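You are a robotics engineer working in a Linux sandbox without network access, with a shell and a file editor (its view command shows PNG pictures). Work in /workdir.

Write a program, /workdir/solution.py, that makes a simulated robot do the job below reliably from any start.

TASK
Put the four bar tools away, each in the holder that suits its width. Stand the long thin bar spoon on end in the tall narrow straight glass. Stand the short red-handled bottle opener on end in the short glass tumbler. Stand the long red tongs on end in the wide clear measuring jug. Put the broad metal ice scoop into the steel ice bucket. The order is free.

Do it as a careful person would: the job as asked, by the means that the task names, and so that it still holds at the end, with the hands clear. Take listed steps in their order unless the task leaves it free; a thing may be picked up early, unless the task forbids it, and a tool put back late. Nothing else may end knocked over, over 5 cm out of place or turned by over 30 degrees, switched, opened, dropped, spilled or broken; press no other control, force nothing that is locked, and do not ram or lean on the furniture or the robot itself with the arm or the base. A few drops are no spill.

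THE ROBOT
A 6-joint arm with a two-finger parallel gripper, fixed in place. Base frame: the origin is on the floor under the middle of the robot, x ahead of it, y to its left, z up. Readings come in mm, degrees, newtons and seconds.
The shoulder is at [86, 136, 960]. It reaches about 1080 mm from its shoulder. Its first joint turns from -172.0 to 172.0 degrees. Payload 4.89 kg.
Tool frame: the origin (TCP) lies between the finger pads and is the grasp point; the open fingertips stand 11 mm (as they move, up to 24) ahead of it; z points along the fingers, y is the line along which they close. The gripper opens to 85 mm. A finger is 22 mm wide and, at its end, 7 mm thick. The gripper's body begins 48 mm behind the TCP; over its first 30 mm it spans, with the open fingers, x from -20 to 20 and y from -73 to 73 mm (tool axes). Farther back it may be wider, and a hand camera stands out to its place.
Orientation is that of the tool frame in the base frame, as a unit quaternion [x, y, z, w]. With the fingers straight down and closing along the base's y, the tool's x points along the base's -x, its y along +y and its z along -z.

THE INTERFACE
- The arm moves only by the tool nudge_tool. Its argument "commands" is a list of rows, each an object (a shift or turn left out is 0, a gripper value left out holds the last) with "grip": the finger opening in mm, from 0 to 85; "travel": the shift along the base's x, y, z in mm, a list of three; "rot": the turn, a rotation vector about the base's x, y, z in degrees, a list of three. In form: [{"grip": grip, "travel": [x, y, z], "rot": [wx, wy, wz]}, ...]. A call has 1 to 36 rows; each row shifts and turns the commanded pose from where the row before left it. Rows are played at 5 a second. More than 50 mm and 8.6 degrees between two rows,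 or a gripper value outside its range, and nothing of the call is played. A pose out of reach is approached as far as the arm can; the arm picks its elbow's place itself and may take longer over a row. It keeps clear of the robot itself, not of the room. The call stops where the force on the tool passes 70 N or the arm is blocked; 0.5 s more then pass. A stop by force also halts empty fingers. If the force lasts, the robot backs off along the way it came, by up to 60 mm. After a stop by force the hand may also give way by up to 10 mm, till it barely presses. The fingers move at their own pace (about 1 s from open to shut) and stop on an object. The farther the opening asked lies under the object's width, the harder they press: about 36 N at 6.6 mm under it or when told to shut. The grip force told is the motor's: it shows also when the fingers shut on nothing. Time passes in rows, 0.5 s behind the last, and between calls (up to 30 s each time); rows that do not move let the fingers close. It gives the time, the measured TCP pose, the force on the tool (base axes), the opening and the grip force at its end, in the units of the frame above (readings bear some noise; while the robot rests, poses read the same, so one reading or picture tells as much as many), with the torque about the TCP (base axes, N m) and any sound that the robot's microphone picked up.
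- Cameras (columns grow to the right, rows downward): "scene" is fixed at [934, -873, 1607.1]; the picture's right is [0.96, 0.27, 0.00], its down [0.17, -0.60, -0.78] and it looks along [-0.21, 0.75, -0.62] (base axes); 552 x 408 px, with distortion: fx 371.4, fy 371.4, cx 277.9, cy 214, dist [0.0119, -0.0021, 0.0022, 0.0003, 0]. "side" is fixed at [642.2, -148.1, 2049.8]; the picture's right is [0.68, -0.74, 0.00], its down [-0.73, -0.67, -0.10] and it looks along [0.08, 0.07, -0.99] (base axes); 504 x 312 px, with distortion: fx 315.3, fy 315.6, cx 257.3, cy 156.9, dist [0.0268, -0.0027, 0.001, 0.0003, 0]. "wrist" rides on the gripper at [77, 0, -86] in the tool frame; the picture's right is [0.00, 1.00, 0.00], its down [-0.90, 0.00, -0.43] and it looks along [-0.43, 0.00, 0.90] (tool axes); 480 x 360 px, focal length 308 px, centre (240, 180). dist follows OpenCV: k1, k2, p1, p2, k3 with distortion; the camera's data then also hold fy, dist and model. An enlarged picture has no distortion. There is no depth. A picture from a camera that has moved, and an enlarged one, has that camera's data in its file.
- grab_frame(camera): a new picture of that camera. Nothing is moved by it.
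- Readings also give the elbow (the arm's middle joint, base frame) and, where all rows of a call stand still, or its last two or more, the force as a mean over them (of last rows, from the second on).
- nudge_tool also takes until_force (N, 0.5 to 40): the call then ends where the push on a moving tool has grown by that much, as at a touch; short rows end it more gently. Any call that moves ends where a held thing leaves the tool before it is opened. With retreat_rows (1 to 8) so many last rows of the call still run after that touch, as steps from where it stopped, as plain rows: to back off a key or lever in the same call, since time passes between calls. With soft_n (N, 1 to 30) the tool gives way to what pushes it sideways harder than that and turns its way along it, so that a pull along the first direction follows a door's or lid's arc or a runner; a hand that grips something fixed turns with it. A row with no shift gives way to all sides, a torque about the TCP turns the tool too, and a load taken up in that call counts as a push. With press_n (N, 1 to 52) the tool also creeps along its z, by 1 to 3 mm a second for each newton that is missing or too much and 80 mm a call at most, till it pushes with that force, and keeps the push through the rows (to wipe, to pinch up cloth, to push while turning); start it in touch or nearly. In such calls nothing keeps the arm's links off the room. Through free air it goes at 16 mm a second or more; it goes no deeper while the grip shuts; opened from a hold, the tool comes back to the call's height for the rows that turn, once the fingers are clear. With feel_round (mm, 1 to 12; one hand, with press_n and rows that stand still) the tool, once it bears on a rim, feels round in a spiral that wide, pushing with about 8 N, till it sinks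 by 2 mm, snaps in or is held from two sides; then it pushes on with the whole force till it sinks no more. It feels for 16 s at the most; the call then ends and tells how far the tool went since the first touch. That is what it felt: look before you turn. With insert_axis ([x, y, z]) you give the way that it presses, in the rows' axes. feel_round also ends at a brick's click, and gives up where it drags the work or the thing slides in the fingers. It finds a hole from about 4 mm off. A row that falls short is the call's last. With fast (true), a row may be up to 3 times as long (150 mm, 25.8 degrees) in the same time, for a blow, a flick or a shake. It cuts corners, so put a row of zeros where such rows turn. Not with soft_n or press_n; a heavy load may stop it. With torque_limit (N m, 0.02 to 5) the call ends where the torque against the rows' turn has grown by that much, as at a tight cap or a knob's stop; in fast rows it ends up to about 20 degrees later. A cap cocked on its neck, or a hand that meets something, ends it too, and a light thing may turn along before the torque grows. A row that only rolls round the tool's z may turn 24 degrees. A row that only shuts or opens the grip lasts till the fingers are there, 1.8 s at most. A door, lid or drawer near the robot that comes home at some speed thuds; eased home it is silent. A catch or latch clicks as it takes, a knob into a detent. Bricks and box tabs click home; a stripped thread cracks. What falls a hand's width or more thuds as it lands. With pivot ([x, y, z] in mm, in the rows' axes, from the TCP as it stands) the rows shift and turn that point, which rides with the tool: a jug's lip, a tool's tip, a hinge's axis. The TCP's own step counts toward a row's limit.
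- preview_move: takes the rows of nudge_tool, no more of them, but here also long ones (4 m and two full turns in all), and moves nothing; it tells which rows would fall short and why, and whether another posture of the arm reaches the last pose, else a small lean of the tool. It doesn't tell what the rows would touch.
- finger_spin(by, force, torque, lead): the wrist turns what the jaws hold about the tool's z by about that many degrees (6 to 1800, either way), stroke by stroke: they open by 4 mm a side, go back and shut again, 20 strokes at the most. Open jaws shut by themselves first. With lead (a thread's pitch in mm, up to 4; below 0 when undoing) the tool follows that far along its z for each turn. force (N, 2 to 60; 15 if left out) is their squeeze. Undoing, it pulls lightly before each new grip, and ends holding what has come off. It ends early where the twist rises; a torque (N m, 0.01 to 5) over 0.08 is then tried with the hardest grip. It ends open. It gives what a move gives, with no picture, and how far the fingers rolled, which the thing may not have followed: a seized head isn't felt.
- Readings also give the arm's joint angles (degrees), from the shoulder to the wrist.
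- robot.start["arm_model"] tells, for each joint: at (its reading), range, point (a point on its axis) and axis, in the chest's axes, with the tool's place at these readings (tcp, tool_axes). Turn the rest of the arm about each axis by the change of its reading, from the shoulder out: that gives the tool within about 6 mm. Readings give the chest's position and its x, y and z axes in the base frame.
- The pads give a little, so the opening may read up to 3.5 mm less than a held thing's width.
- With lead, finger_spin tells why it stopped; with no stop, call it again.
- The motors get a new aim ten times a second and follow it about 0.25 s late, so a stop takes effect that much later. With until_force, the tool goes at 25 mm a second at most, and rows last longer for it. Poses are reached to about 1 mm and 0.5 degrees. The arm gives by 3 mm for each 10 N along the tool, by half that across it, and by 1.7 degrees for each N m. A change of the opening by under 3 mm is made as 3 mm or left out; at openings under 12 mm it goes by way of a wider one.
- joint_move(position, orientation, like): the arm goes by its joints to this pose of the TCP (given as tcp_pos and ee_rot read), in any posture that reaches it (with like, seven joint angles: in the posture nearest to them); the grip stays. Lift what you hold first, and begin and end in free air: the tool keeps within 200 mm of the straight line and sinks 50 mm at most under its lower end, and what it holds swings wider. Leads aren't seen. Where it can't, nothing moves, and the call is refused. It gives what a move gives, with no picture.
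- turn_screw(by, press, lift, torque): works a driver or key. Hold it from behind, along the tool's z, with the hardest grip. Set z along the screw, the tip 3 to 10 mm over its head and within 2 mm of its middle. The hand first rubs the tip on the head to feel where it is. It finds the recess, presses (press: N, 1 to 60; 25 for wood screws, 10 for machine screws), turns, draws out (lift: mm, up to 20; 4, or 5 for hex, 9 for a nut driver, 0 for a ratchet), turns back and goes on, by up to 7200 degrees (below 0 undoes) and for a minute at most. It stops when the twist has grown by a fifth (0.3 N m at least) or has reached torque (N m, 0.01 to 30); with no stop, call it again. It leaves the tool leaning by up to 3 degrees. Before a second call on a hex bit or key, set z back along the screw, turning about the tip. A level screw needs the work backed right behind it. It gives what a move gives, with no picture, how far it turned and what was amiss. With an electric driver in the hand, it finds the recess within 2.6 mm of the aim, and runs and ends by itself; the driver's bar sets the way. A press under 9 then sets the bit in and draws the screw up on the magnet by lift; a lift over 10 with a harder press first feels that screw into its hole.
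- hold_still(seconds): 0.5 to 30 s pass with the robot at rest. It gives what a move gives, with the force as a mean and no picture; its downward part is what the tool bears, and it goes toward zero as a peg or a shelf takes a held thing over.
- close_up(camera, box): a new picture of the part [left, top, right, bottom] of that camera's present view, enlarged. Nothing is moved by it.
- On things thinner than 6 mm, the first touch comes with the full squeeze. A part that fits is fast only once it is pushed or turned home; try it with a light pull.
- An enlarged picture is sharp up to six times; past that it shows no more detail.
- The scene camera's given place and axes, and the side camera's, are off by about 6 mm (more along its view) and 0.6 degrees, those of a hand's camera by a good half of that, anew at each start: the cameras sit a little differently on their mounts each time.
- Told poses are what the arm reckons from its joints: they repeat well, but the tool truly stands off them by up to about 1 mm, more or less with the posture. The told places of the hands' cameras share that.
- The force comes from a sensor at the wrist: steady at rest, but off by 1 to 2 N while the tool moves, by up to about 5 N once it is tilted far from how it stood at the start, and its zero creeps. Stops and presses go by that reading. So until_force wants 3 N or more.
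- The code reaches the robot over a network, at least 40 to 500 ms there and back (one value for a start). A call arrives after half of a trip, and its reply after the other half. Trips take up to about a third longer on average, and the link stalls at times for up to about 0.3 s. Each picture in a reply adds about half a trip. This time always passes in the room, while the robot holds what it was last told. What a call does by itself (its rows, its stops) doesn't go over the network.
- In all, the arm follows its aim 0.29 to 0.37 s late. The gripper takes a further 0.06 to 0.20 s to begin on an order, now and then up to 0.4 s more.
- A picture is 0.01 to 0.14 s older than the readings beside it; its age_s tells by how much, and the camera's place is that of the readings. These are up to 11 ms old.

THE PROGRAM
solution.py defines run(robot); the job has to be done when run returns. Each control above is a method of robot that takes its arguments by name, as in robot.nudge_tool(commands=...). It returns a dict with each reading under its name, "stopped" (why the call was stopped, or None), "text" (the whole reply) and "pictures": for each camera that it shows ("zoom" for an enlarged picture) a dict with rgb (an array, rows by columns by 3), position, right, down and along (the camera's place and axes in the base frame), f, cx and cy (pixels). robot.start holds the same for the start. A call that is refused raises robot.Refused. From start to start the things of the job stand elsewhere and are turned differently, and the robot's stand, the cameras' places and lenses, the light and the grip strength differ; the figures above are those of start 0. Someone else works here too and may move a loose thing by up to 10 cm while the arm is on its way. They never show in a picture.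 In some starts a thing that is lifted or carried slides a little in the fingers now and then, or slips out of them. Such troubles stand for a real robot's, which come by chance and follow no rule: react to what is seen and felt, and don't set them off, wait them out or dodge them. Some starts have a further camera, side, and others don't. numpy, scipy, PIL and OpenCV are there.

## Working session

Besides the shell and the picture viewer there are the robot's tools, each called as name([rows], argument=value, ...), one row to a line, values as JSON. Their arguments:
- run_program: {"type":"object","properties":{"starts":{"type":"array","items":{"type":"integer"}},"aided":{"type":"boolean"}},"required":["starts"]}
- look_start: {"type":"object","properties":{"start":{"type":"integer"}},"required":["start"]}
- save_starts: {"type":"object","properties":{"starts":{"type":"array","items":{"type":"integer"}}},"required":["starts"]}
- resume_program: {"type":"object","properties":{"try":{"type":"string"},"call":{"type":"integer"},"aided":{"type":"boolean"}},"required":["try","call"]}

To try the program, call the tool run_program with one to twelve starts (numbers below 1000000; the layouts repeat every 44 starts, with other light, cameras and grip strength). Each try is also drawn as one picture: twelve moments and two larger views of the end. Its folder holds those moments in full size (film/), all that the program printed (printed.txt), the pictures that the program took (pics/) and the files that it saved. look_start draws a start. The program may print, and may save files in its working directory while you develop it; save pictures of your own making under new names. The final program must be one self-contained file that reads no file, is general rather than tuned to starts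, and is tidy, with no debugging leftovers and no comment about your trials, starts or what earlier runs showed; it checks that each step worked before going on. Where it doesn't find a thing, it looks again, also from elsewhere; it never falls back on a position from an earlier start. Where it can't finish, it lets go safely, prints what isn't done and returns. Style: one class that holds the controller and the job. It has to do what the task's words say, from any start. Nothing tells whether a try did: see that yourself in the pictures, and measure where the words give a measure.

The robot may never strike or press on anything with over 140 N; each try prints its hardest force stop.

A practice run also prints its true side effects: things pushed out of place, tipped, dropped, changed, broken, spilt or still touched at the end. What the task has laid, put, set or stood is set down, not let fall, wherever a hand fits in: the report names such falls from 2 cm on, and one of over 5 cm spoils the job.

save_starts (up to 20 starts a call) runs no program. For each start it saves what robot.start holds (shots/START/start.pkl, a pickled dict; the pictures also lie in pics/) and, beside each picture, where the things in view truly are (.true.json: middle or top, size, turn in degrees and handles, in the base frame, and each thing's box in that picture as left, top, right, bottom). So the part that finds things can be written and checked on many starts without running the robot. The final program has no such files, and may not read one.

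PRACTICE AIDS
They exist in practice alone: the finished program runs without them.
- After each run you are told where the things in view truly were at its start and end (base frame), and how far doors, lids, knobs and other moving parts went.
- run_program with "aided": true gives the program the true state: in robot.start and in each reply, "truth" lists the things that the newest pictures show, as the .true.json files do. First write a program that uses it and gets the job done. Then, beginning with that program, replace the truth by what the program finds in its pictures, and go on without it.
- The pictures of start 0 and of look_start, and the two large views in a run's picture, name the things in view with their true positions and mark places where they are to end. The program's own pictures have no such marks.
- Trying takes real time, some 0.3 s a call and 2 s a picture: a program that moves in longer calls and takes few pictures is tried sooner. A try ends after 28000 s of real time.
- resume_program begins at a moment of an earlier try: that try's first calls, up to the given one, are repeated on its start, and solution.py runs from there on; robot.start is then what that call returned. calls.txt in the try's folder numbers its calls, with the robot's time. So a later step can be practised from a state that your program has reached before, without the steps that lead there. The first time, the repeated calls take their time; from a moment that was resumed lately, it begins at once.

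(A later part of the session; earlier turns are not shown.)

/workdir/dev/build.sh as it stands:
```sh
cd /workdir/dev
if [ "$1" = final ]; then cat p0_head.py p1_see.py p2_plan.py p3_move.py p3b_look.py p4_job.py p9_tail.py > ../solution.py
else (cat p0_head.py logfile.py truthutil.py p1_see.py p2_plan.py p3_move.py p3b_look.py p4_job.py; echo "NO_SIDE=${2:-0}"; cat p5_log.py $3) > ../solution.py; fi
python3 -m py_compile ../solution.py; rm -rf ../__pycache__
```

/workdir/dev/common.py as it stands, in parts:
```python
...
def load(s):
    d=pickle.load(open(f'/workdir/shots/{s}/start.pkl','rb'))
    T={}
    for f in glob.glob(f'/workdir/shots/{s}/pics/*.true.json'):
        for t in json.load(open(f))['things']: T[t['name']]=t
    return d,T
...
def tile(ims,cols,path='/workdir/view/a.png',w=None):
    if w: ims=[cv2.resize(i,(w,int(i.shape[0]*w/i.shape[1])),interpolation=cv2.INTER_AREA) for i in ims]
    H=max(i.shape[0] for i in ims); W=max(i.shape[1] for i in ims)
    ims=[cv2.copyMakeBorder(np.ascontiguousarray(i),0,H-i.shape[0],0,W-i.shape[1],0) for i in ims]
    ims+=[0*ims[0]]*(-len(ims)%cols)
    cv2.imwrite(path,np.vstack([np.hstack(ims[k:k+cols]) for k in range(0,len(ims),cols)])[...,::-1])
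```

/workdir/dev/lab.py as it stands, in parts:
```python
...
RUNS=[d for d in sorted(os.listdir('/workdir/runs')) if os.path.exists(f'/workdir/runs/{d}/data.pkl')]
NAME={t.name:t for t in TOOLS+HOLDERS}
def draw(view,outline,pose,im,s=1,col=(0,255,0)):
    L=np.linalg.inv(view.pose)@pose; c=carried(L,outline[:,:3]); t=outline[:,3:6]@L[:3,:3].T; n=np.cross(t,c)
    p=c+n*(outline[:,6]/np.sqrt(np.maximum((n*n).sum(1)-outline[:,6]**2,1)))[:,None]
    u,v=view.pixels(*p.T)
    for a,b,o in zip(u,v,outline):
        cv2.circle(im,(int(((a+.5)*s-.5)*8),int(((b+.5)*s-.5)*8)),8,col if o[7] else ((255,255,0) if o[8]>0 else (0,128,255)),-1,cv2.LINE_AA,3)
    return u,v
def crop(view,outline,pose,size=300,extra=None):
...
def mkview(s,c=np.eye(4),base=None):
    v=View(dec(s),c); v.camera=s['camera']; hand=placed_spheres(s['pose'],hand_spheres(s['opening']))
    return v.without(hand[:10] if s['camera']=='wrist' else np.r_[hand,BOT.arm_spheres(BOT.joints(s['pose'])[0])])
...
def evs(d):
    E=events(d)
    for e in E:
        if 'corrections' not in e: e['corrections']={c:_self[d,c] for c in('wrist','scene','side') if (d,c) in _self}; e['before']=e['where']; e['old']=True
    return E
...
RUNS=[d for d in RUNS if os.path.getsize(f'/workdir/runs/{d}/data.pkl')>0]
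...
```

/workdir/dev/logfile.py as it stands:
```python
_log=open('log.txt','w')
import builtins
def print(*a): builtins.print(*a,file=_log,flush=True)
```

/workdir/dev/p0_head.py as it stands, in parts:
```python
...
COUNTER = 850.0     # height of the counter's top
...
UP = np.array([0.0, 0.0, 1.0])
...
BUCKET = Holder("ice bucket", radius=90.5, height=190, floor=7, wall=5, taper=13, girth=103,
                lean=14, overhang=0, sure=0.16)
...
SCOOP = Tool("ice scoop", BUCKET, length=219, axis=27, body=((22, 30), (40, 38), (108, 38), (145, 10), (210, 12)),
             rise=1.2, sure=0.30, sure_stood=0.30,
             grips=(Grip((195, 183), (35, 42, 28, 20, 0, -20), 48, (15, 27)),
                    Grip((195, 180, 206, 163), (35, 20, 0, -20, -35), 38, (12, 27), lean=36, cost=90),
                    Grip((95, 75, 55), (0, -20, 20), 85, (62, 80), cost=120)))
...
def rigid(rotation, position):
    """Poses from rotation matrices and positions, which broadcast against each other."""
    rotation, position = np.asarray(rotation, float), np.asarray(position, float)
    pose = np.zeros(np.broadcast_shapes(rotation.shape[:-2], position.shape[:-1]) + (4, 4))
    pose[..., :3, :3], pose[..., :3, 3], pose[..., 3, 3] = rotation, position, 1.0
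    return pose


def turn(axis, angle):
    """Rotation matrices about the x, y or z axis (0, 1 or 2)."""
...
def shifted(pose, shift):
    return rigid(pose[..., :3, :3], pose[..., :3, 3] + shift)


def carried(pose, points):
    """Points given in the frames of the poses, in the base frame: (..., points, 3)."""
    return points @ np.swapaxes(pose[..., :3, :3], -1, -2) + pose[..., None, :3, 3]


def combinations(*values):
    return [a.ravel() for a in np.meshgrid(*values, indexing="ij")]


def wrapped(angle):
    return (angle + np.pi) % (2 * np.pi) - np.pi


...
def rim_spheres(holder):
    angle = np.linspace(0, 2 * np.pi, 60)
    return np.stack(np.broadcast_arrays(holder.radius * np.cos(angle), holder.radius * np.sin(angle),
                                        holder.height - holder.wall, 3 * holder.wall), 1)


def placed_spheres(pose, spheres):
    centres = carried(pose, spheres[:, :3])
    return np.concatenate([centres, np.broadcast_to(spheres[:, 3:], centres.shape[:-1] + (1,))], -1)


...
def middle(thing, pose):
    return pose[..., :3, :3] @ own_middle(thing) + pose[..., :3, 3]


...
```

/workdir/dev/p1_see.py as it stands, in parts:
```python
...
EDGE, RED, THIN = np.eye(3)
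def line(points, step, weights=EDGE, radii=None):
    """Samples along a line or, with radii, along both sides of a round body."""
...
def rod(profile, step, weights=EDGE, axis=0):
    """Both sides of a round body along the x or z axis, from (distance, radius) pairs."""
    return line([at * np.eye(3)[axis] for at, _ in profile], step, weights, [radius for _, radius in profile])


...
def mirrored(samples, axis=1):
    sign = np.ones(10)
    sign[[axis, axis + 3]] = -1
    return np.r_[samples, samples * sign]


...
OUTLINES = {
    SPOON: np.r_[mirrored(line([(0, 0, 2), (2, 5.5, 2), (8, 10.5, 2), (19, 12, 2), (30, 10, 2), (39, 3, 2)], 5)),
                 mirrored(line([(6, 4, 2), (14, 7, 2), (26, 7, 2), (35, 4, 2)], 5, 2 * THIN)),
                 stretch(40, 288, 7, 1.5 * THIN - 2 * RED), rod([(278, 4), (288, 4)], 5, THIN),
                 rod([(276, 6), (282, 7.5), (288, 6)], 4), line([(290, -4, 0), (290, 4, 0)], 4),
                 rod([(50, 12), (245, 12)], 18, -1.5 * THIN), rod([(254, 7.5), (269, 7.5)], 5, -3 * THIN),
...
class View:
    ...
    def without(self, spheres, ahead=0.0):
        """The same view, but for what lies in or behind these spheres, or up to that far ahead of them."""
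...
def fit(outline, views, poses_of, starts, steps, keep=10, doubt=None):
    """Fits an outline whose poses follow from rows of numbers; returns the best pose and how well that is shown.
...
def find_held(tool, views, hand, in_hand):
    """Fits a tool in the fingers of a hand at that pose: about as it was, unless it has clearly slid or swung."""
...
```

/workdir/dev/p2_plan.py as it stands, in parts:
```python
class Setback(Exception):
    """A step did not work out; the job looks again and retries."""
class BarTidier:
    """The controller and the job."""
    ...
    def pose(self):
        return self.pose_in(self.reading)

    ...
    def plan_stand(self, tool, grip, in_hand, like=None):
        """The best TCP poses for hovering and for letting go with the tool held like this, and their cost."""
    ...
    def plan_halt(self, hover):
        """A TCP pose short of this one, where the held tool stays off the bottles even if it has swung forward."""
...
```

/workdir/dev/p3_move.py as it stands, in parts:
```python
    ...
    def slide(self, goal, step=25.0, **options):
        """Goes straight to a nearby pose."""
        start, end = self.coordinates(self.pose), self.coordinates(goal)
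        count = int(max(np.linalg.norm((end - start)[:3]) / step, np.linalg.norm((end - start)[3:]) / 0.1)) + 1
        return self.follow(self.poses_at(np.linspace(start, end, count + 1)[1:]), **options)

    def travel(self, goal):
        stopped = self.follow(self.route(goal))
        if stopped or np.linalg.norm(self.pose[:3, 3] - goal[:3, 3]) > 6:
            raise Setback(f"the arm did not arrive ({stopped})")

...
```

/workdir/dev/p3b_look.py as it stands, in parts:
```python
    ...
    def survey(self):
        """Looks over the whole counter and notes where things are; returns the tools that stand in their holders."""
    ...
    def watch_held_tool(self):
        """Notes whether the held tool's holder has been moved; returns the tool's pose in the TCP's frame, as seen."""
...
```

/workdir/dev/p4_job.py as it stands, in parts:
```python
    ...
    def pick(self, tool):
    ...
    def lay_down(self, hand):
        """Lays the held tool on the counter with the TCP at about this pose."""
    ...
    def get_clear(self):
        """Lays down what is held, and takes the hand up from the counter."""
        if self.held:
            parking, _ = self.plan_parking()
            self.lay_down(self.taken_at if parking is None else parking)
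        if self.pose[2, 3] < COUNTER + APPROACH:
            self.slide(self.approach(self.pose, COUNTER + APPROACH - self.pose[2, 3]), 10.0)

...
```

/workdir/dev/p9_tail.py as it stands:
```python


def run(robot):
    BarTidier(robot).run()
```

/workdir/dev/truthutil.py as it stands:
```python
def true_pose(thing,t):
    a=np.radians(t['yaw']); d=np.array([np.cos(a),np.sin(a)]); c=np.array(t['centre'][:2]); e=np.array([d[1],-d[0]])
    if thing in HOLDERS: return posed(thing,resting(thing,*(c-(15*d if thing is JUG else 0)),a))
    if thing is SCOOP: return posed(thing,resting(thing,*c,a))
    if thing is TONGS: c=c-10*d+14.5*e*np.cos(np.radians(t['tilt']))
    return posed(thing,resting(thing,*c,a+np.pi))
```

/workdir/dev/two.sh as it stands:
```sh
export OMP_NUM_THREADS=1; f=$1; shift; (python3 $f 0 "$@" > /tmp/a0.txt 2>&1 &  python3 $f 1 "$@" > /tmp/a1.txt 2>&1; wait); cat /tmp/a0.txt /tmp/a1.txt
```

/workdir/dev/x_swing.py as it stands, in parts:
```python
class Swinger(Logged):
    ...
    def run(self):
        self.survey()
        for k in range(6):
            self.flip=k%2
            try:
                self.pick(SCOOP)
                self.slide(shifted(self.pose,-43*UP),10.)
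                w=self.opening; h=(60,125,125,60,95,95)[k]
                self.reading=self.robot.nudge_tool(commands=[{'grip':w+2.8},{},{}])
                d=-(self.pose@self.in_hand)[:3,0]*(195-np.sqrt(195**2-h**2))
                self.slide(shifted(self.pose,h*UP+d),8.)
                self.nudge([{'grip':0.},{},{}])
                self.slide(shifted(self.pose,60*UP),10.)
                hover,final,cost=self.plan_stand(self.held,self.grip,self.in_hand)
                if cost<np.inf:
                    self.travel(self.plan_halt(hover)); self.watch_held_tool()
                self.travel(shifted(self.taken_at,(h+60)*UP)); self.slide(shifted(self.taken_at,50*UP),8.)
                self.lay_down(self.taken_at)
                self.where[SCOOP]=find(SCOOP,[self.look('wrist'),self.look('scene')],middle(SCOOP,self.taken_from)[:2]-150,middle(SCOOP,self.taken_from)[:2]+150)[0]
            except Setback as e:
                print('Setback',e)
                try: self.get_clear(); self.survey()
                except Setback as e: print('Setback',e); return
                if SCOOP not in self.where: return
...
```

```bash
cd /workdir/runs; grep -E "Setback|== |# .* held|Error" 019*/log.txt | sed 's/019_start//; s/.log.txt:/ /; s/find_//g' | cut -c1-150; cd ../dev; sh build.sh final
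```

```text
1 == ice scoop u 196.0 a 42.0 U lean 0.0 family 0 w 22.0
1 Setback the ice scoop slipped out of the fingers
1 == ice scoop u 195.0 a 35.0 L lean -0.0 family 0 w 22.4
1 Setback the ice scoop slipped out of the fingers
1 == ice scoop u 196.0 a 42.0 U lean -0.0 family 0 w 22.0
1 Setback the ice scoop slipped out of the fingers
1 Setback the ice scoop is not where it was seen
1 == ice scoop u 196.0 a 42.0 U lean -0.0 family 0 w 22.0
1 Setback the ice scoop slipped out of the fingers
1 Setback the ice scoop is not where it was seen
13 == ice scoop u 194.0 a 42.0 U lean -0.0 family 0 w 22.0
13 Setback the ice scoop slipped out of the fingers
13 Setback the fingers met something over the ice scoop
13 == ice scoop u 196.0 a 20.0 U lean 0.0 family 0 w 22.0
13 Setback the ice scoop slipped out of the fingers
13 == ice scoop u 195.0 a 20.0 L lean -0.0 family 0 w 22.0
13 Setback the ice scoop slipped out of the fingers
13 == ice scoop u 195.0 a 20.0 U lean 0.0 family 0 w 22.4
13 Setback the ice scoop slipped out of the fingers
13 == ice scoop u 195.0 a 20.0 L lean -0.0 family 0 w 22.0
13 Setback the ice scoop slipped out of the fingers
35 == ice scoop u 194.0 a 42.0 U lean -0.0 family 0 w 22.0
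35 Setback the ice scoop slipped out of the fingers
35 == ice scoop u 197.0 a 35.0 L lean 0.0 family 0 w 22.0
35 Setback the ice scoop slipped out of the fingers
35 == ice scoop u 196.0 a 42.0 U lean -0.0 family 0 w 22.0
35 Setback the ice scoop slipped out of the fingers
35 == ice scoop u 198.0 a 35.0 L lean 0.0 family 0 w 22.0
35 Setback the ice scoop slipped out of the fingers
35 == ice scoop u 195.0 a 42.0 U lean -0.0 family 0 w 22.0
35 Setback the ice scoop slipped out of the fingers
35 == ice scoop u 196.0 a 35.0 L lean 0.0 family 0 w 22.0
35 Setback the ice scoop slipped out of the fingers
9 == ice scoop u 194.0 a 42.0 U lean -0.0 family 0 w 22.1
9 Setback the ice scoop slipped out of the fingers
9 == ice scoop u 196.0 a 35.0 L lean 0.0 family 0 w 22.4
9 Setback the ice scoop slipped out of the fingers
9 == ice scoop u 195.0 a 42.0 U lean 0.0 family 0 w 22.1
9 Setback the ice scoop slipped out of the fingers
9 == ice scoop u 196.0 a 35.0 L lean 0.0 family 0 w 22.1
9 Setback the ice scoop slipped out of the fingers
9 == ice scoop u 194.0 a 42.0 U lean -0.0 family 0 w 22.1
9 Setback the ice scoop slipped out of the fingers
9 == ice scoop u 196.0 a 35.0 L lean 0.0 family 0 w 22.1
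9 Setback the ice scoop slipped out of the fingers
```

```bash
cd /workdir/dev; sed -i "s/w+2.8/w+(0.2,0.6,0.2,0.6,0.0,0.0)[k]/" x_swing.py; python3 - <<'EOF'
s=open('/workdir/dev/x_swing.py').read()
s=s.replace("print('Setback',e)\n                try:","print('Setback',e); self.bad=getattr(self,'bad',0)+1\n                if self.bad>2: return\n                try:")
open('/workdir/dev/x_swing.py','w').write(s)
EOF
sh build.sh dev 0 x_swing.py
```

```text
(no output)
```

run_program(starts=[9,35], aided=true)

```text
start 9: the program ran to its end; ended at 272 s after 139 calls; force stops 0; side effects: none; picture: runs/020_start9/film.png
truly, at the start (base frame, mm): bar spoon middle [759.0, -423.0, 854.0], turned 142.0 degrees; tall glass middle [982.0, -396.0, 925.0], turned -107.0 degrees; bottle opener middle [580.0, -169.0, 862.0], turned 10.0 degrees; tumbler middle [859.0, -175.0, 896.0], turned -77.0 degrees; tongs middle [476.0, 26.0, 865.0], turned 64.0 degrees; measuring jug middle [890.0, 32.0, 922.0], turned -102.0 degrees; ice scoop middle [490.0, 281.0, 871.0], turned -55.0 degrees; ice bucket middle [906.0, 295.0, 945.0], turned -148.0 degrees
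truly, at the end (base frame, mm): bar spoon middle [759.0, -423.0, 854.0], turned 142.0 degrees; tall glass middle [982.0, -396.0, 925.0], turned -107.0 degrees; bottle opener middle [580.0, -169.0, 862.0], turned 10.0 degrees; tumbler middle [859.0, -175.0, 896.0], turned -77.0 degrees; tongs middle [476.0, 26.0, 865.0], turned 64.0 degrees; measuring jug middle [890.0, 32.0, 922.0], turned -102.0 degrees; ice scoop middle [533.0, 308.0, 871.0], turned -53.0 degrees; ice bucket middle [906.0, 295.0, 945.0], turned -148.0 degrees; ice bucket handle middle [873.0, 350.0, 1017.0], turned to 93.0 degrees (shut 93.0, open -93.0)
truly, parts that move: ice bucket handle turns from 93 (shut) to -93 (open) degrees: 93 at the start, 93 to 93 on the way, 93 at the end

start 35: the program ran to its end; ended at 262 s after 145 calls; force stops 0; side effects: none; picture: runs/020_start35/film.png
truly, at the start (base frame, mm): bar spoon middle [761.0, -225.0, 854.0], turned 85.0 degrees; tall glass middle [955.0, -410.0, 925.0], turned -49.0 degrees; bottle opener middle [610.0, -83.0, 862.0], turned -167.0 degrees; tumbler middle [856.0, -227.0, 896.0], turned 43.0 degrees; tongs middle [580.0, 35.0, 865.0], turned 0.0 degrees; measuring jug middle [879.0, 49.0, 922.0], turned -71.0 degrees; ice scoop middle [535.0, 253.0, 871.0], turned -101.0 degrees; ice bucket middle [859.0, 373.0, 945.0], turned -48.0 degrees
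truly, at the end (base frame, mm): bar spoon middle [761.0, -225.0, 854.0], turned 85.0 degrees; tall glass middle [955.0, -410.0, 925.0], turned -49.0 degrees; bottle opener middle [610.0, -83.0, 862.0], turned -167.0 degrees; tumbler middle [856.0, -227.0, 896.0], turned 43.0 degrees; tongs middle [580.0, 35.0, 865.0], turned 0.0 degrees; measuring jug middle [879.0, 49.0, 922.0], turned -71.0 degrees; ice scoop middle [539.0, 255.0, 871.0], turned -102.0 degrees; ice bucket middle [859.0, 373.0, 945.0], turned -48.0 degrees; ice bucket handle middle [811.0, 331.0, 1017.0], turned to 93.0 degrees (shut 93.0, open -93.0)
truly, parts that move: ice bucket handle turns from 93 (shut) to -93 (open) degrees: 93 at the start, 93 to 93 on the way, 93 at the end
```

```bash
cd /workdir/runs; grep -E "Setback|== |# .* held|Error" 020*/log.txt | sed 's/020_start//; s/.log.txt:/ /; s/find_//g' | cut -c1-150; cd ../dev; sh build.sh final
```

```text
35 == ice scoop u 194.0 a 42.0 U lean -0.0 family 0 w 22.0
35 Setback the ice scoop slipped out of the fingers
35 == ice scoop u 195.0 a 35.0 L lean 0.0 family 0 w 22.0
35 Setback the ice scoop slipped out of the fingers
35 == ice scoop u 195.0 a 42.0 U lean -0.0 family 0 w 22.0
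35 Setback the ice scoop slipped out of the fingers
9 == ice scoop u 194.0 a 42.0 U lean 0.0 family 0 w 22.1
9 Setback the ice scoop slipped out of the fingers
9 == ice scoop u 195.0 a 35.0 L lean -0.0 family 0 w 22.4
9 Setback the ice scoop slipped out of the fingers
9 Setback the ice scoop is not where it was seen
```

```bash
cd /workdir/runs; grep -A8 "== ice" 020_start35/log.txt | cut -c1-130 | head -20
```

```text
== ice scoop u 194.0 a 42.0 U lean -0.0 family 0 w 22.0
  83.8 5r  p[520. 171. 880.] F[-4.3, 1.6, -1.4] g22.0 
  87.9 8r  p[522. 180. 940.] F[-4.3, 1.3, -0.3] g22.0 
  89.5 3r  p[522. 180. 940.] F[-4.2, 1.7, -0.1] g0.0 
Setback the ice scoop slipped out of the fingers
  90.4 1r  p[521. 178. 950.] F[-4.1, 1.7, -0.8] g0.0 
  92.9 3r  p[521. 178. 950.] F[-4.3, 1.6, 0.0] g85.1 
  98.1 22r  p[ 458.  248. 1339.] F[0.7, -0.9, -0.1] g85.1 
  101.1 9r  p[ 530.   16. 1340.] F[0.1, -0.4, 0.0] g85.1 
--
== ice scoop u 195.0 a 35.0 L lean 0.0 family 0 w 22.0
  170.4 5r  p[525. 168. 880.] F[-3.7, 0.8, -0.6] g22.0 
  176.3 17r  p[ 534.  212. 1007.] F[-3.3, 1.0, -0.7] g22.9 
  177.9 3r  p[ 534.  212. 1007.] F[-3.3, 1.1, -0.6] g0.0 
Setback the ice scoop slipped out of the fingers
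  180.4 3r  p[ 534.  212. 1007.] F[-3.2, 1.2, -0.5] g84.7 
  183.4 11r  p[ 446.  267. 1340.] F[0.9, -0.6, -0.7] g84.7 
  186.4 9r  p[ 529.   38. 1340.] F[-0.3, -0.6, -0.3] g84.7 
  189.2 9r  p[ 485. -201. 1340.] F[-1.2, -0.3, -0.3] g84.7 
--
```

```bash
cd /workdir/dev; cat > x_swing.py <<'EOF'

class Swinger(Logged):
    flip=0
    def grasps(self,tool,grip):
        g,c=BarTidier.grasps(tool,grip)
        return g,c+300*((g[:,0,0]<0)==bool(self.flip))
    def run(self):
        self.survey(); done=set()
        for k in range(5):
            self.flip=1 if 0 in done else 0
            if len(done)==2: return
            try:
                self.pick(SCOOP)
                first=self.in_hand; now=first
                hover,final,cost=self.plan_stand(self.held,self.grip,self.in_hand)
                if cost==np.inf: done.add(self.flip); raise Setback('no stand')
                spot=np.r_[np.clip(middle(SCOOP,self.taken_from)[:2],(560,0),(620,300)),COUNTER+30]
                self.travel(self.plan_halt(hover)); self.watch_held_tool()
                for a in np.radians((14,14,14)):
                    upright=hover@first; upright[:3,3]=spot
                    self.in_hand=now; P=upright@np.linalg.inv(now)
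                    self.travel(P); self.slide(shifted(P,-60*UP),3.,until_force=14.)
                    s=np.sign(first[0,0])*-1
                    self.slide(self.pose@rigid(turn(1,s*a),np.zeros(3)))
                    now=rigid(turn(1,-s*a),np.zeros(3))@now; self.in_hand=now
                    self.slide(shifted(self.pose,40*UP),10.)
                    self.in_hand=first; H=self.plan_halt(hover); self.in_hand=now; self.travel(H)
                    self.in_hand=first; self.watch_held_tool()
                done.add(self.flip)
                self.travel(shifted(self.taken_at,180*UP)); self.slide(shifted(self.taken_at,50*UP),8.)
                self.lay_down(self.taken_at); self.survey()
            except Setback as e:
                print('Setback',e)
                try: self.get_clear(); self.survey()
                except Setback as e: print('Setback',e); return
                if SCOOP not in self.where: return
def run(robot):
    Swinger(robot).run()
EOF
sh build.sh dev 0 x_swing.py
```

```text
(no output)
```

run_program(starts=[9,35,1,31], aided=true)

```text
start 9: the program ran to its end; ended at 396 s after 200 calls; force stops 0; side effects: none; picture: runs/021_start9/film.png
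truly, at the start (base frame, mm): bar spoon middle [759.0, -423.0, 854.0], turned 142.0 degrees; tall glass middle [982.0, -396.0, 925.0], turned -107.0 degrees; bottle opener middle [580.0, -169.0, 862.0], turned 10.0 degrees; tumbler middle [859.0, -175.0, 896.0], turned -77.0 degrees; tongs middle [476.0, 26.0, 865.0], turned 64.0 degrees; measuring jug middle [890.0, 32.0, 922.0], turned -102.0 degrees; ice scoop middle [490.0, 281.0, 871.0], turned -55.0 degrees; ice bucket middle [906.0, 295.0, 945.0], turned -148.0 degrees
truly, at the end (base frame, mm): bar spoon middle [759.0, -423.0, 854.0], turned 142.0 degrees; tall glass middle [982.0, -396.0, 925.0], turned -107.0 degrees; bottle opener middle [580.0, -169.0, 862.0], turned 10.0 degrees; tumbler middle [859.0, -175.0, 896.0], turned -77.0 degrees; tongs middle [476.0, 26.0, 865.0], turned 64.0 degrees; measuring jug middle [890.0, 32.0, 922.0], turned -102.0 degrees; ice scoop middle [690.0, 10.0, 871.0], turned 99.0 degrees; ice bucket middle [906.0, 295.0, 945.0], turned -148.0 degrees
truly, parts that move: ice bucket handle turns from 93 (shut) to -93 (open) degrees: 93 at the start, 93 to 93 on the way, 93 at the end; gantry curacao push bar slides from 0 (shut) to 12 (open) mm: -0 at the start, -0 to -0 on the way, -0 at the end; gantry gin push bar slides from 0 (shut) to 12 (open) mm: -0 at the start, -0 to -0 on the way, -0 at the end; gantry whisky push bar slides from 0 (shut) to 12 (open) mm: -0 at the start, -0 to -0 on the way, -0 at the end

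start 35: the program ran to its end; ended at 498 s after 277 calls; force stops 0; side effects: none; picture: runs/021_start35/film.png
truly, at the start (base frame, mm): bar spoon middle [761.0, -225.0, 854.0], turned 85.0 degrees; tall glass middle [955.0, -410.0, 925.0], turned -49.0 degrees; bottle opener middle [610.0, -83.0, 862.0], turned -167.0 degrees; tumbler middle [856.0, -227.0, 896.0], turned 43.0 degrees; tongs middle [580.0, 35.0, 865.0], turned 0.0 degrees; measuring jug middle [879.0, 49.0, 922.0], turned -71.0 degrees; ice scoop middle [535.0, 253.0, 871.0], turned -101.0 degrees; ice bucket middle [859.0, 373.0, 945.0], turned -48.0 degrees
truly, at the end (base frame, mm): bar spoon middle [761.0, -225.0, 854.0], turned 85.0 degrees; tall glass middle [955.0, -410.0, 925.0], turned -49.0 degrees; bottle opener middle [610.0, -83.0, 862.0], turned -167.0 degrees; tumbler middle [856.0, -227.0, 896.0], turned 43.0 degrees; tongs middle [580.0, 35.0, 865.0], turned 0.0 degrees; measuring jug middle [879.0, 49.0, 922.0], turned -71.0 degrees; ice scoop middle [539.0, 250.0, 865.0], turned 137.0 degrees; ice bucket middle [859.0, 373.0, 945.0], turned -48.0 degrees
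truly, parts that move: ice bucket handle turns from 93 (shut) to -93 (open) degrees: 93 at the start, 93 to 93 on the way, 93 at the end; gantry whisky push bar slides from 0 (shut) to 12 (open) mm: -0 at the start, -0 to -0 on the way, -0 at the end; gantry curacao push bar slides from 0 (shut) to 12 (open) mm: -0 at the start, -0 to -0 on the way, -0 at the end; gantry gin push bar slides from 0 (shut) to 12 (open) mm: -0 at the start, -0 to -0 on the way, -0 at the end

start 1: the program ran to its end; ended at 360 s after 193 calls; force stops 0; side effects: none; picture: runs/021_start1/film.png
truly, at the start (base frame, mm): bar spoon middle [472.0, -359.0, 854.0], turned 93.0 degrees; tall glass middle [752.0, -441.0, 925.0], turned 127.0 degrees; bottle opener middle [665.0, -249.0, 862.0], turned -129.0 degrees; tumbler middle [889.0, -319.0, 896.0], turned -29.0 degrees; tongs middle [597.0, 40.0, 865.0], turned 53.0 degrees; measuring jug middle [957.0, -93.0, 922.0], turned 104.0 degrees; ice scoop middle [578.0, 289.0, 871.0], turned -74.0 degrees; ice bucket middle [906.0, 343.0, 945.0], turned -126.0 degrees
truly, at the end (base frame, mm): bar spoon middle [472.0, -359.0, 854.0], turned 93.0 degrees; tall glass middle [752.0, -441.0, 925.0], turned 127.0 degrees; bottle opener middle [665.0, -249.0, 862.0], turned -129.0 degrees; tumbler middle [889.0, -319.0, 896.0], turned -29.0 degrees; tongs middle [597.0, 40.0, 865.0], turned 53.0 degrees; measuring jug middle [957.0, -93.0, 922.0], turned 104.0 degrees; ice scoop middle [570.0, 286.0, 871.0], turned -75.0 degrees; ice bucket middle [906.0, 343.0, 945.0], turned -126.0 degrees
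truly, parts that move: ice bucket handle turns from 93 (shut) to -93 (open) degrees: 93 at the start, 93 to 93 on the way, 93 at the end; gantry gin push bar slides from 0 (shut) to 12 (open) mm: -0 at the start, -0 to -0 on the way, -0 at the end; gantry whisky push bar slides from 0 (shut) to 12 (open) mm: -0 at the start, -0 to -0 on the way, -0 at the end

start 31: the program ran to its end; ended at 665 s after 298 calls; force stops 0; side effects: none; picture: runs/021_start31/film.png
truly, at the start (base frame, mm): bar spoon middle [427.0, -320.0, 854.0], turned 139.0 degrees; tall glass middle [908.0, -330.0, 925.0], turned -33.0 degrees; bottle opener middle [408.0, -83.0, 862.0], turned -11.0 degrees; tumbler middle [734.0, -241.0, 896.0], turned -14.0 degrees; tongs middle [581.0, -29.0, 865.0], turned -82.0 degrees; measuring jug middle [786.0, 14.0, 922.0], turned 28.0 degrees; ice scoop middle [536.0, 357.0, 871.0], turned -103.0 degrees; ice bucket middle [897.0, 333.0, 945.0], turned -25.0 degrees
truly, at the end (base frame, mm): bar spoon middle [427.0, -320.0, 854.0], turned 139.0 degrees; tall glass middle [908.0, -330.0, 925.0], turned -33.0 degrees; bottle opener middle [408.0, -83.0, 862.0], turned -11.0 degrees; tumbler middle [734.0, -241.0, 896.0], turned -14.0 degrees; tongs middle [581.0, -29.0, 865.0], turned -82.0 degrees; measuring jug middle [786.0, 14.0, 922.0], turned 28.0 degrees; ice scoop middle [823.0, 164.0, 871.0], turned -38.0 degrees; ice bucket middle [897.0, 333.0, 945.0], turned -24.0 degrees
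truly, parts that move: ice bucket handle turns from 93 (shut) to -93 (open) degrees: 93 at the start, 93 to 93 on the way, 93 at the end; gantry curacao push bar slides from 0 (shut) to 12 (open) mm: -0 at the start, -0 to -0 on the way, -0 at the end; sugar syrup pump slides from 0 (shut) to 18 (open) mm: -0 at the start, -0 to -0 on the way, -0 at the end; lime cordial pump slides from 0 (shut) to 18 (open) mm: -0 at the start, -0 to -0 on the way, -0 at the end; gantry whisky push bar slides from 0 (shut) to 12 (open) mm: -0 at the start, -0 to -0 on the way, -0 at the end; gantry gin push bar slides from 0 (shut) to 12 (open) mm: -0 at the start, -0 to -0 on the way, -0 at the end
```

```bash
cd /workdir/runs; grep -E "Setback|== |# .* held|Error" 021*/log.txt | sed 's/021_start//; s/.log.txt:/ /; s/find_//g; s/again.ucket.//; s/held scoop//' | cut -c1-150; cd ../dev; sh build.sh final
```

```text
1 == ice scoop u 196.0 a 42.0 U lean 0.0 family 0 w 22.0
1 # 89  tip shift [-2.  0. -1.] holder 0 true c [109.  -2.  -6.] h [174.   0.  -3.] |  0.36 held(scoop) 0.17
1 # 103  tip shift [-24.   0.  23.] holder 0 true c [113.  -3.  -9.] h [177.   0.  -0.] |  0.36 held(scoop) 0.18
1 # 118  tip shift [-54.   0.  32.] holder 0 true c [105.  -4. -10.] h [168.   2.   8.] |  0.35 held(scoop) 0.13
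1 # 132  tip shift [0. 0. 0.] holder 0 true c [135. -11. -56.] h [181.  -1. -11.] |  0.37 held(scoop) 0.05
1 == ice scoop u 195.0 a 35.0 L lean -0.0 family 0 w 22.0
1 # 245  tip shift [-3. -0.  5.] holder 0 true c [110.  -3.  -4.] h [175.  -0.  -1.] |  0.35 held(scoop) 0.27
1 # 259  tip shift [-2.  0.  8.] holder 0 true c [111.  -2.  -2.] h [177.   1.   2.] |  0.35 held(scoop) 0.27
1 # 273  tip shift [-2.  0.  6.] holder 0 true c [111.  -2.  -3.] h [176.  -0.  -1.] |  0.35 held(scoop) 0.28
1 # 289  tip shift [-7.  0. -3.] holder 0 true c [110.  -2.   3.] h [176.  -0.  -3.] |  0.35 held(scoop) 0.19
31 == ice scoop u 196.0 a 42.0 U lean 0.0 family 0 w 22.0
31 # 108  tip shift [ 1. -0.  0.] holder 0 true c [111.  -3.  -4.] h [177.   0.  -0.] |  0.31 held(scoop) 0.17
31 # 124  tip shift [0. 0. 0.] holder 0 true c [114.  -8. -24.] h [176.  -1.  -6.] |  0.30 held(scoop) 0.07
31 # 141  tip shift [0. 0. 0.] holder 0 true c [121. -12. -40.] h [178.  -2.  -8.] |  0.31 held(scoop) 0.05
31 # 159  tip shift [0. 0. 0.] holder 0 true c [129. -15. -51.] h [179.  -2. -11.] |  0.31 held(scoop) 0.05
31 Setback the ice scoop is not where it was seen
31 == ice scoop u 194.0 a 42.0 L lean 0.0 family 0 w 22.3
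31 Setback the ice scoop slipped out of the fingers
31 == ice scoop u 186.0 a 35.0 L lean 0.0 family 0 w 21.2
31 # 488  tip shift [0. 0. 0.] holder 0 true c [124.   1.  33.] h [182.  -0.   2.] |  0.31 held(scoop) 0.07
31 Setback the ice scoop slipped out of the fingers
31 Setback the ice scoop slipped out of the fingers
35 == ice scoop u 195.0 a 42.0 U lean 0.0 family 0 w 22.0
35 Setback the ice scoop slipped out of the fingers
35 == ice scoop u 197.0 a 42.0 U lean 0.0 family 0 w 22.0
35 # 169  tip shift [-2.  0. -1.] holder 0 true c [107.  -1.  -7.] h [172.   0.  -3.] |  0.34 held(scoop) 0.25
35 Setback the ice scoop slipped out of the fingers
35 == ice scoop u 194.0 a 28.0 U lean 0.0 family 0 w 21.6
35 # 268  tip shift [5. 0. 4.] holder 0 true c [113.  -2.  -3.] h [178.  -0.   1.] |  0.35 held(scoop) 0.22
35 # 282  tip shift [-1.  0.  8.] holder 0 true c [115.  -2.   1.] h [180.  -1.  -1.] |  0.34 held(scoop) 0.14
35 # 297  tip shift [2. 0. 5.] holder 0 true c [116.  -1.   1.] h [182.   0.  -2.] |  0.34 held(scoop) 0.16
35 # 313  tip shift [0. 0. 1.] holder 0 true c [114.  -3.  -3.] h [178.  -0.  -0.] |  0.35 held(scoop) 0.20
35 Setback the ice scoop slipped out of the fingers
35 == ice scoop u 194.0 a 42.0 L lean 0.0 family 0 w 21.6
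35 # 404  tip shift [10.  0.  4.] holder 0 true c [107.  -1.  -4.] h [173.   1.  -3.] |  0.32 held(scoop) 0.16
35 # 419  tip shift [0. 0. 0.] holder 0 true c [114.  -7.  23.] h [178.  -2.  10.] |  0.34 held(scoop) 0.04
35 # 433  tip shift [0. 0. 0.] holder 0 true c [114.  -7.  23.] h [178.  -2.  10.] |  0.33 held(scoop) 0.04
35 # 450  tip shift [0. 0. 0.] holder 0 true c [114.  -5.  18.] h [179.  -1.   9.] |  0.32 held(scoop) 0.09
35 Setback the ice scoop slipped out of the fingers
9 Setback the fingers met something over the ice scoop
9 == ice scoop u 94.0 a 0.0 U lean -0.0 family 2 w 73.6
9 Setback no stand
9 == ice scoop u 196.0 a 35.0 L lean 0.0 family 0 w 22.4
9 # 273  tip shift [-2. -0.  1.] holder 0 true c [108.  -3.  -5.] h [174.   0.   0.] |  0.34 held(scoop) 0.33
9 # 289  tip shift [-2.  0.  0.] holder 0 true c [109.  -3.  -5.] h [174.  -0.  -0.] |  0.34 held(scoop) 0.32
9 # 304  tip shift [-2. -0.  0.] holder 0 true c [109.  -3.  -4.] h [174.  -1.   0.] |  0.35 held(scoop) 0.33
9 # 322  tip shift [-13.   0. -17.] holder 0 true c [108.  -3.  -5.] h [173.  -1.  -1.] |  0.35 held(scoop) 0.25
```

```bash
cd /workdir/dev; cat > h_data.py <<'EOF'
from lab import *
def true_held(e):
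    hand=e['shots'][0]['pose']; T=e['truth']['ice scoop']
    obs=carried(np.linalg.inv(hand),np.array([T['centre'],T['handles'][0]])); nom=carried(e['in_hand'],np.array([[109,-2,-3.5],[175,0,-1.]]))
    a=lambda p: np.arctan2((p[0]-p[1])[0],(p[0]-p[1])[2])
    s=wrapped(a(obs)-a(nom)); R=turn(1,s); t=(obs.mean(0)-R@nom.mean(0))*[1,0,1]
    return rigid(R,t)@e['in_hand'],s
if __name__=='__main__':
    D=[]
    for d in [r for r in RUNS if r[:3]>='011' and r[:3] not in('019','020')]:
        n=0; last=None
        for e in evs(d):
            if e['tag']=='held' and e['tool']=='ice scoop':
                hand=e['shots'][0]['pose']; ih,s=true_held(e)
                if (hand@ih)[2,3]<1030 and abs(s)<.15: continue
                if last is not None and np.abs(hand-last).max()<15 and d[:3]!='021': continue
                last=hand
                D.append(dict(run=d,t=e['t'],shots=e['shots'][-3:] if d[:3]>='018' else e['shots'][-2:],corrections=e['corrections'],in_hand=e['in_hand'],true=ih,swing=s,hand=hand,bucket=e['where']['ice bucket']))
    pickle.dump(D,open('held.pkl','wb')); print(len(D),np.round(np.degrees([x['swing'] for x in D])).astype(int))
    ims=[]
    for x in [x for x in D if abs(x['swing'])>.17 and x['run'][:3]=='021'][:8]:
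        for s in x['shots']:
            v=mkview(s,x['corrections'][s['camera']])
            if s['camera']=='wrist':
                im=v.rgb.copy(); draw(v,OUTLINES[SCOOP],x['hand']@x['true'],im); ims.append(cv2.resize(im[:,60:420],(260,260),interpolation=cv2.INTER_AREA))
            else: ims.append(crop(v,OUTLINES[SCOOP],x['hand']@x['true'],260))
    tile(ims,6,'/tmp/m.png')
EOF
python3 h_data.py
```

```text
68 [ -1  -1  13   0  -2  27   4   1  -5   1  -1  -1   8   2  -2  -1   1  18
  15  -1   1  -1   2  -3  -1  -1  -3  -2  -1  -1   1  -1   1  -3   1   1
  -2   0  -1  -3   0   0  -1 -15 -29 -42   0   1   0  -9  -1 -15 -28 -37
  31  -2   1  -6  -5   0   1  14  14  10   2   1   1  -6]
```

View /tmp/m.png

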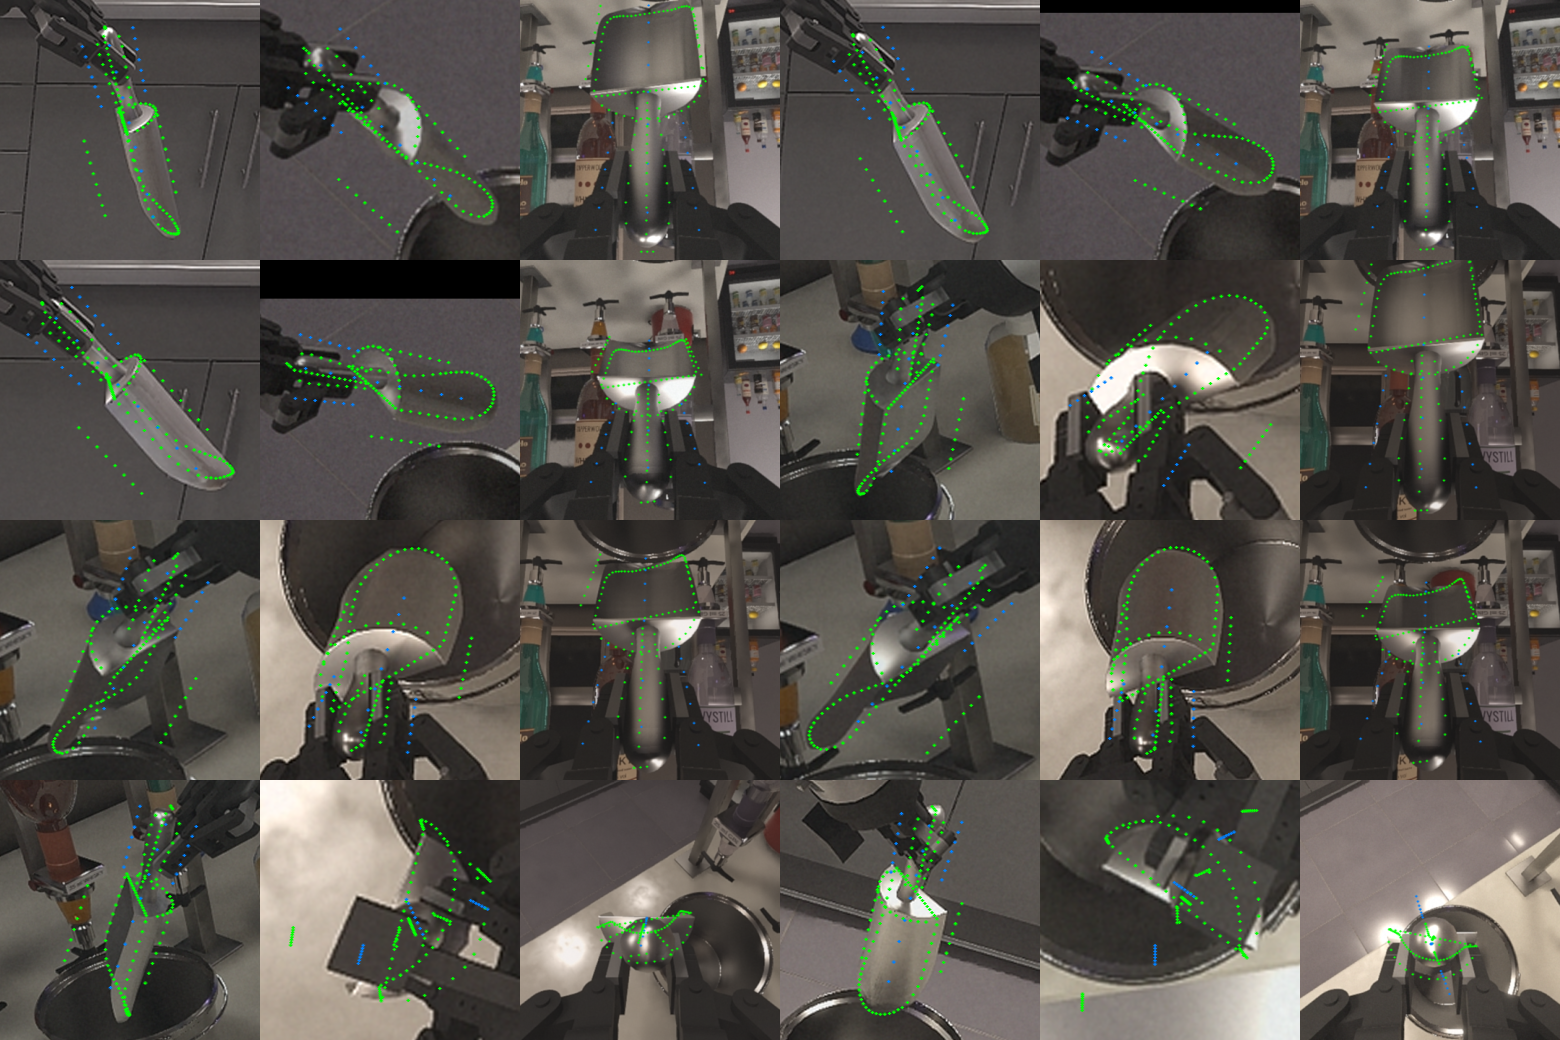

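```bash
cd /workdir/dev; cat > h_test.py <<'EOF'
from lab import *
D=pickle.load(open('held.pkl','rb'))
back=[(129,0,5),(129,36,5),(129,35,-2),(129,27,-16),(129,13,-25),(129,0,-27)]
lip=[(0,0,-21),(1.5,11,-20),(7,21,-17),(14,29,-11),(26,35,-4),(40,37,1),(56,37.5,4),(129,36,5)]
belly=line([(20,0,9),(129,0,9)],7,EDGE,36.0)
handle=rod([(140,7),(147,7),(200,11),(212,9.5)],10)
O={'old':OUTLINES[SCOOP],
   'edge':np.r_[mirrored(np.r_[line(back,4),line(lip,8)]),belly,handle],
   'edge2':np.r_[mirrored(np.r_[line(back,4),line(lip,12)]),belly*np.r_[np.ones(7),.5,1,1],handle[:,:]*np.r_[np.ones(7),.5,1,1]]}
def held2(outline,views,hand,in_hand,k,roll):
    axis=in_hand[:3,0]; pivot=in_hand[:3,3]-axis*(axis@in_hand[:3,3])
    def slid(n):
        swing,along,across,r=np.moveaxis(n,-1,0)
        shift=along[...,None]*axis+across.clip(-15,15)[...,None]*np.cross(axis,(0,1,0))
        return hand@rigid(turn(1,swing),pivot+shift)@shifted(in_hand,-pivot)@rigid(turn(0,r),np.zeros(3))
    def doubt(n): return k*(0.08*np.tanh(np.abs(n)@(2.0,0.02,0.04,1.0))+0.12*np.abs(n[:,0]))
    starts=np.transpose(combinations(np.radians(np.arange(-75,76,1.5)),np.arange(-24,25,6),(-5,0,5),(0,)))
    near,far=(fit(outline,views,slid,some,(1/219,1,1,roll),doubt=doubt) for some in (np.zeros((1,4)),starts))
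    return near,far
if __name__=='__main__':
  res={}
  for i,x in enumerate(D):
    if i%2!=int(sys.argv[1]): continue
    V={s['camera']:mkview(s,x['corrections'][s['camera']]) for s in x['shots']}
    V={c:(v if c=='wrist' else v.without(placed_spheres(x['bucket'],rim_spheres(BUCKET)),400)) for c,v in V.items()}
    for on in O:
      for cams in (('scene',),('scene','wrist'),('scene','side','wrist')):
        if not all(c in V for c in cams): continue
        for k in (0.3,):
            near,far=held2(O[on],[V[c] for c in cams],x['hand'],x['in_hand'],k,0.03)
            err=lambda P: np.linalg.norm((P-x['hand']@x['true'])[:3,3])
            res[i,on,cams,k]=(near[1],err(near[0]),far[1],err(far[0]),err(x['hand']@x['in_hand']))
  pickle.dump(res,open(f'/tmp/h{sys.argv[1]}.pkl','wb'))
EOF
time sh two.sh h_test.py; cat > h_show.py <<'EOF'
import pickle,numpy as np
R={**pickle.load(open('/tmp/h0.pkl','rb')),**pickle.load(open('/tmp/h1.pkl','rb'))}
for v in sorted({k[1:] for k in R}):
    A=np.array([R[k] for k in sorted(R) if k[1:]==v]); sw=A[:,4]>30
    o=f"{v[0]:6s}{'+'.join(c[:2] for c in v[1]):9s}{v[2:]} n{len(A)}/{sw.sum()} score {np.percentile(np.maximum(A[:,0],A[:,2]),[5,50]).round(2)}"
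    for m in (0.01,0.03):
        e=np.where(A[:,2]>A[:,0]+m,A[:,3],A[:,1]); o+=f" | m{m} still bad {np.sort(e[~sw][e[~sw]>20]).astype(int)} swung {np.sort(e[sw]).astype(int)}"
    print(o)
EOF
python3 h_show.py
```

```text
edge  sc       (0.3,) n68/14 score [0.22 0.27] | m0.01 still bad [] swung [ 1  2  2  4  4  5  5  6  7  8  8 10 11 19] | m0.03 still bad [] swung [ 1  2  2  4  4  5  5  6  7  8  8 11 19 41]
edge  sc+si+wr (0.3,) n40/10 score [0.21 0.27] | m0.01 still bad [] swung [1 1 1 3 4 5 5 7 8 9] | m0.03 still bad [] swung [1 1 1 3 4 5 5 7 8 9]
edge  sc+wr    (0.3,) n40/10 score [0.19 0.26] | m0.01 still bad [] swung [4 4 5 5 5 6 6 8 9 9] | m0.03 still bad [] swung [4 4 5 5 5 6 6 8 9 9]
edge2 sc       (0.3,) n68/14 score [0.24 0.3 ] | m0.01 still bad [56] swung [ 2  3  3  5  5  5  7  7  7  8  8 11 17 38] | m0.03 still bad [] swung [ 2  3  3  5  5  5  7  7  7  8  8 11 17 38]
edge2 sc+si+wr (0.3,) n40/10 score [0.23 0.29] | m0.01 still bad [] swung [1 2 2 4 5 6 7 7 8 9] | m0.03 still bad [20] swung [1 2 2 4 5 6 7 7 8 9]
edge2 sc+wr    (0.3,) n40/10 score [0.2  0.28] | m0.01 still bad [] swung [ 2  5  5  5  6  6  7  8 11 16] | m0.03 still bad [] swung [ 2  5  5  5  6  6  7  8 11 16]
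old   sc       (0.3,) n68/14 score [0.19 0.25] | m0.01 still bad [38] swung [  1   1   2   2   6   7  11  16  33  36  37  53  94 123] | m0.03 still bad [] swung [  1   1   2   2   6   7  11  16  33  36  36  37  94 123]
old   sc+si+wr (0.3,) n40/10 score [0.22 0.26] | m0.01 still bad [] swung [0 3 5 6 6 6 7 7 7 8] | m0.03 still bad [] swung [0 3 5 6 6 6 7 7 7 8]
old   sc+wr    (0.3,) n40/10 score [0.22 0.27] | m0.01 still bad [] swung [  4   6   7   7   8   8   8   9   9 131] | m0.03 still bad [20] swung [  4   6   7   7   8   8   8   9   9 125]
real	0m24.252s
user	0m46.681s
sys	0m0.710s
```

```bash
cd /workdir/dev; cat > h_other.py <<'EOF'
from lab import *
res={}
for d in [r for r in RUNS if r[:3] in('012','013','014','015','018')][int(sys.argv[1])::2]:
    n={}
    for e in evs(d):
        if e['tag']=='held' and e['tool']!='ice scoop':
            t=NAME[e['tool']]; n[t]=n.get(t,0)+1
            if n[t]>3: continue
            hand=e['shots'][0]['pose']; V={s['camera']:mkview(s,e['corrections'][s['camera']]) for s in e['shots']}
            V={c:(v if c=='wrist' else v.without(placed_spheres(e['where'][t.holder.name],rim_spheres(t.holder)),400)) for c,v in V.items()}
            for cams in (('scene',),('scene','side'),('scene','wrist'),('scene','side','wrist')):
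                if not all(c in V for c in cams): continue
                a,r=find_held(t,[V[c] for c in cams],hand,e['in_hand']); c=carried(np.linalg.inv(a),np.array([e['truth'][t.name]['centre']]))[0]
                res.setdefault((t.name,cams),[]).append((r,c[0],c[2],'side' in V,'wrist' in V))
pickle.dump(res,open(f'/tmp/o{sys.argv[1]}.pkl','wb'))
EOF
sh two.sh h_other.py; python3 - <<'EOF'
import pickle,numpy as np
A,B=(pickle.load(open(f'/tmp/o{k}.pkl','rb')) for k in (0,1))
for k in sorted(A):
    X=np.array(A[k]+B[k],float)
    for name,m in (('all',X[:,3]>=0),('side',X[:,3]>0),('wrist',X[:,4]>0)):
        if name!='all' and len(k[1])>1: continue
        x=X[m]; print(k[0][-6:],'+'.join(c[:2] for c in k[1]).ljust(9),name.ljust(5),len(x),'score',np.percentile(x[:,0],[0,5,50]).round(2),'along',np.percentile(x[:,1],[0,5,50,95,100]).round(),'across',np.percentile(np.abs(x[:,2]),[50,90,97,100]).round(1))
EOF
```

```text
 spoon sc        all   83 score [0.14 0.21 0.3 ] along [135. 141. 145. 148. 150.] across [1.9 3.7 5.7 7.5]
 spoon sc        side  65 score [0.14 0.21 0.3 ] along [135. 141. 145. 148. 148.] across [2.  4.1 6.  7.5]
 spoon sc        wrist 22 score [0.14 0.21 0.27] along [141. 141. 144. 146. 146.] across [1.7 3.7 4.5 5. ]
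 spoon sc+si     all   65 score [0.17 0.22 0.31] along [134. 140. 145. 148. 155.] across [ 2.   4.6  6.5 17.2]
 spoon sc+si+wr  all   22 score [0.19 0.2  0.31] along [131. 132. 144. 146. 148.] across [1.7 3.5 4.7 4.9]
 spoon sc+wr     all   22 score [0.17 0.23 0.3 ] along [134. 138. 144. 146. 147.] across [1.9 3.9 4.7 5. ]
opener sc        all   86 score [0.   0.23 0.37] along [57. 60. 69. 76. 78.] across [ 2.8  6.9  8.8 11.3]
opener sc        side  66 score [0.   0.22 0.38] along [58. 62. 69. 76. 78.] across [ 2.7  6.9  9.1 11.3]
opener sc        wrist 21 score [0.14 0.23 0.33] along [62. 64. 69. 73. 75.] across [1.8 6.3 6.9 6.9]
opener sc+si     all   66 score [0.19 0.27 0.4 ] along [48. 59. 68. 74. 76.] across [ 2.9  7.   8.7 10. ]
opener sc+si+wr  all   21 score [0.26 0.31 0.41] along [65. 65. 67. 70. 73.] across [2.7 7.2 7.8 7.9]
opener sc+wr     all   21 score [0.28 0.31 0.41] along [64. 64. 68. 70. 72.] across [2.8 6.5 7.3 8.1]
tongs sc        all   81 score [0.21 0.32 0.42] along [130. 132. 135. 139. 142.] across [1.1 2.6 3.5 5.2]
tongs sc        side  63 score [0.21 0.32 0.41] along [132. 133. 136. 139. 142.] across [1.2 2.5 3.8 5.2]
tongs sc        wrist 24 score [0.33 0.33 0.44] along [133. 134. 136. 139. 140.] across [0.7 1.8 2.  2.2]
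tongs sc+si     all   63 score [0.32 0.35 0.41] along [132. 132. 136. 140. 143.] across [1.1 2.6 3.1 4.4]
tongs sc+si+wr  all   24 score [0.39 0.39 0.44] along [132. 133. 136. 140. 143.] across [1.1 1.9 2.5 2.7]
tongs sc+wr     all   24 score [0.36 0.37 0.44] along [134. 134. 136. 140. 141.] across [0.7 2.1 2.4 2.8]
```

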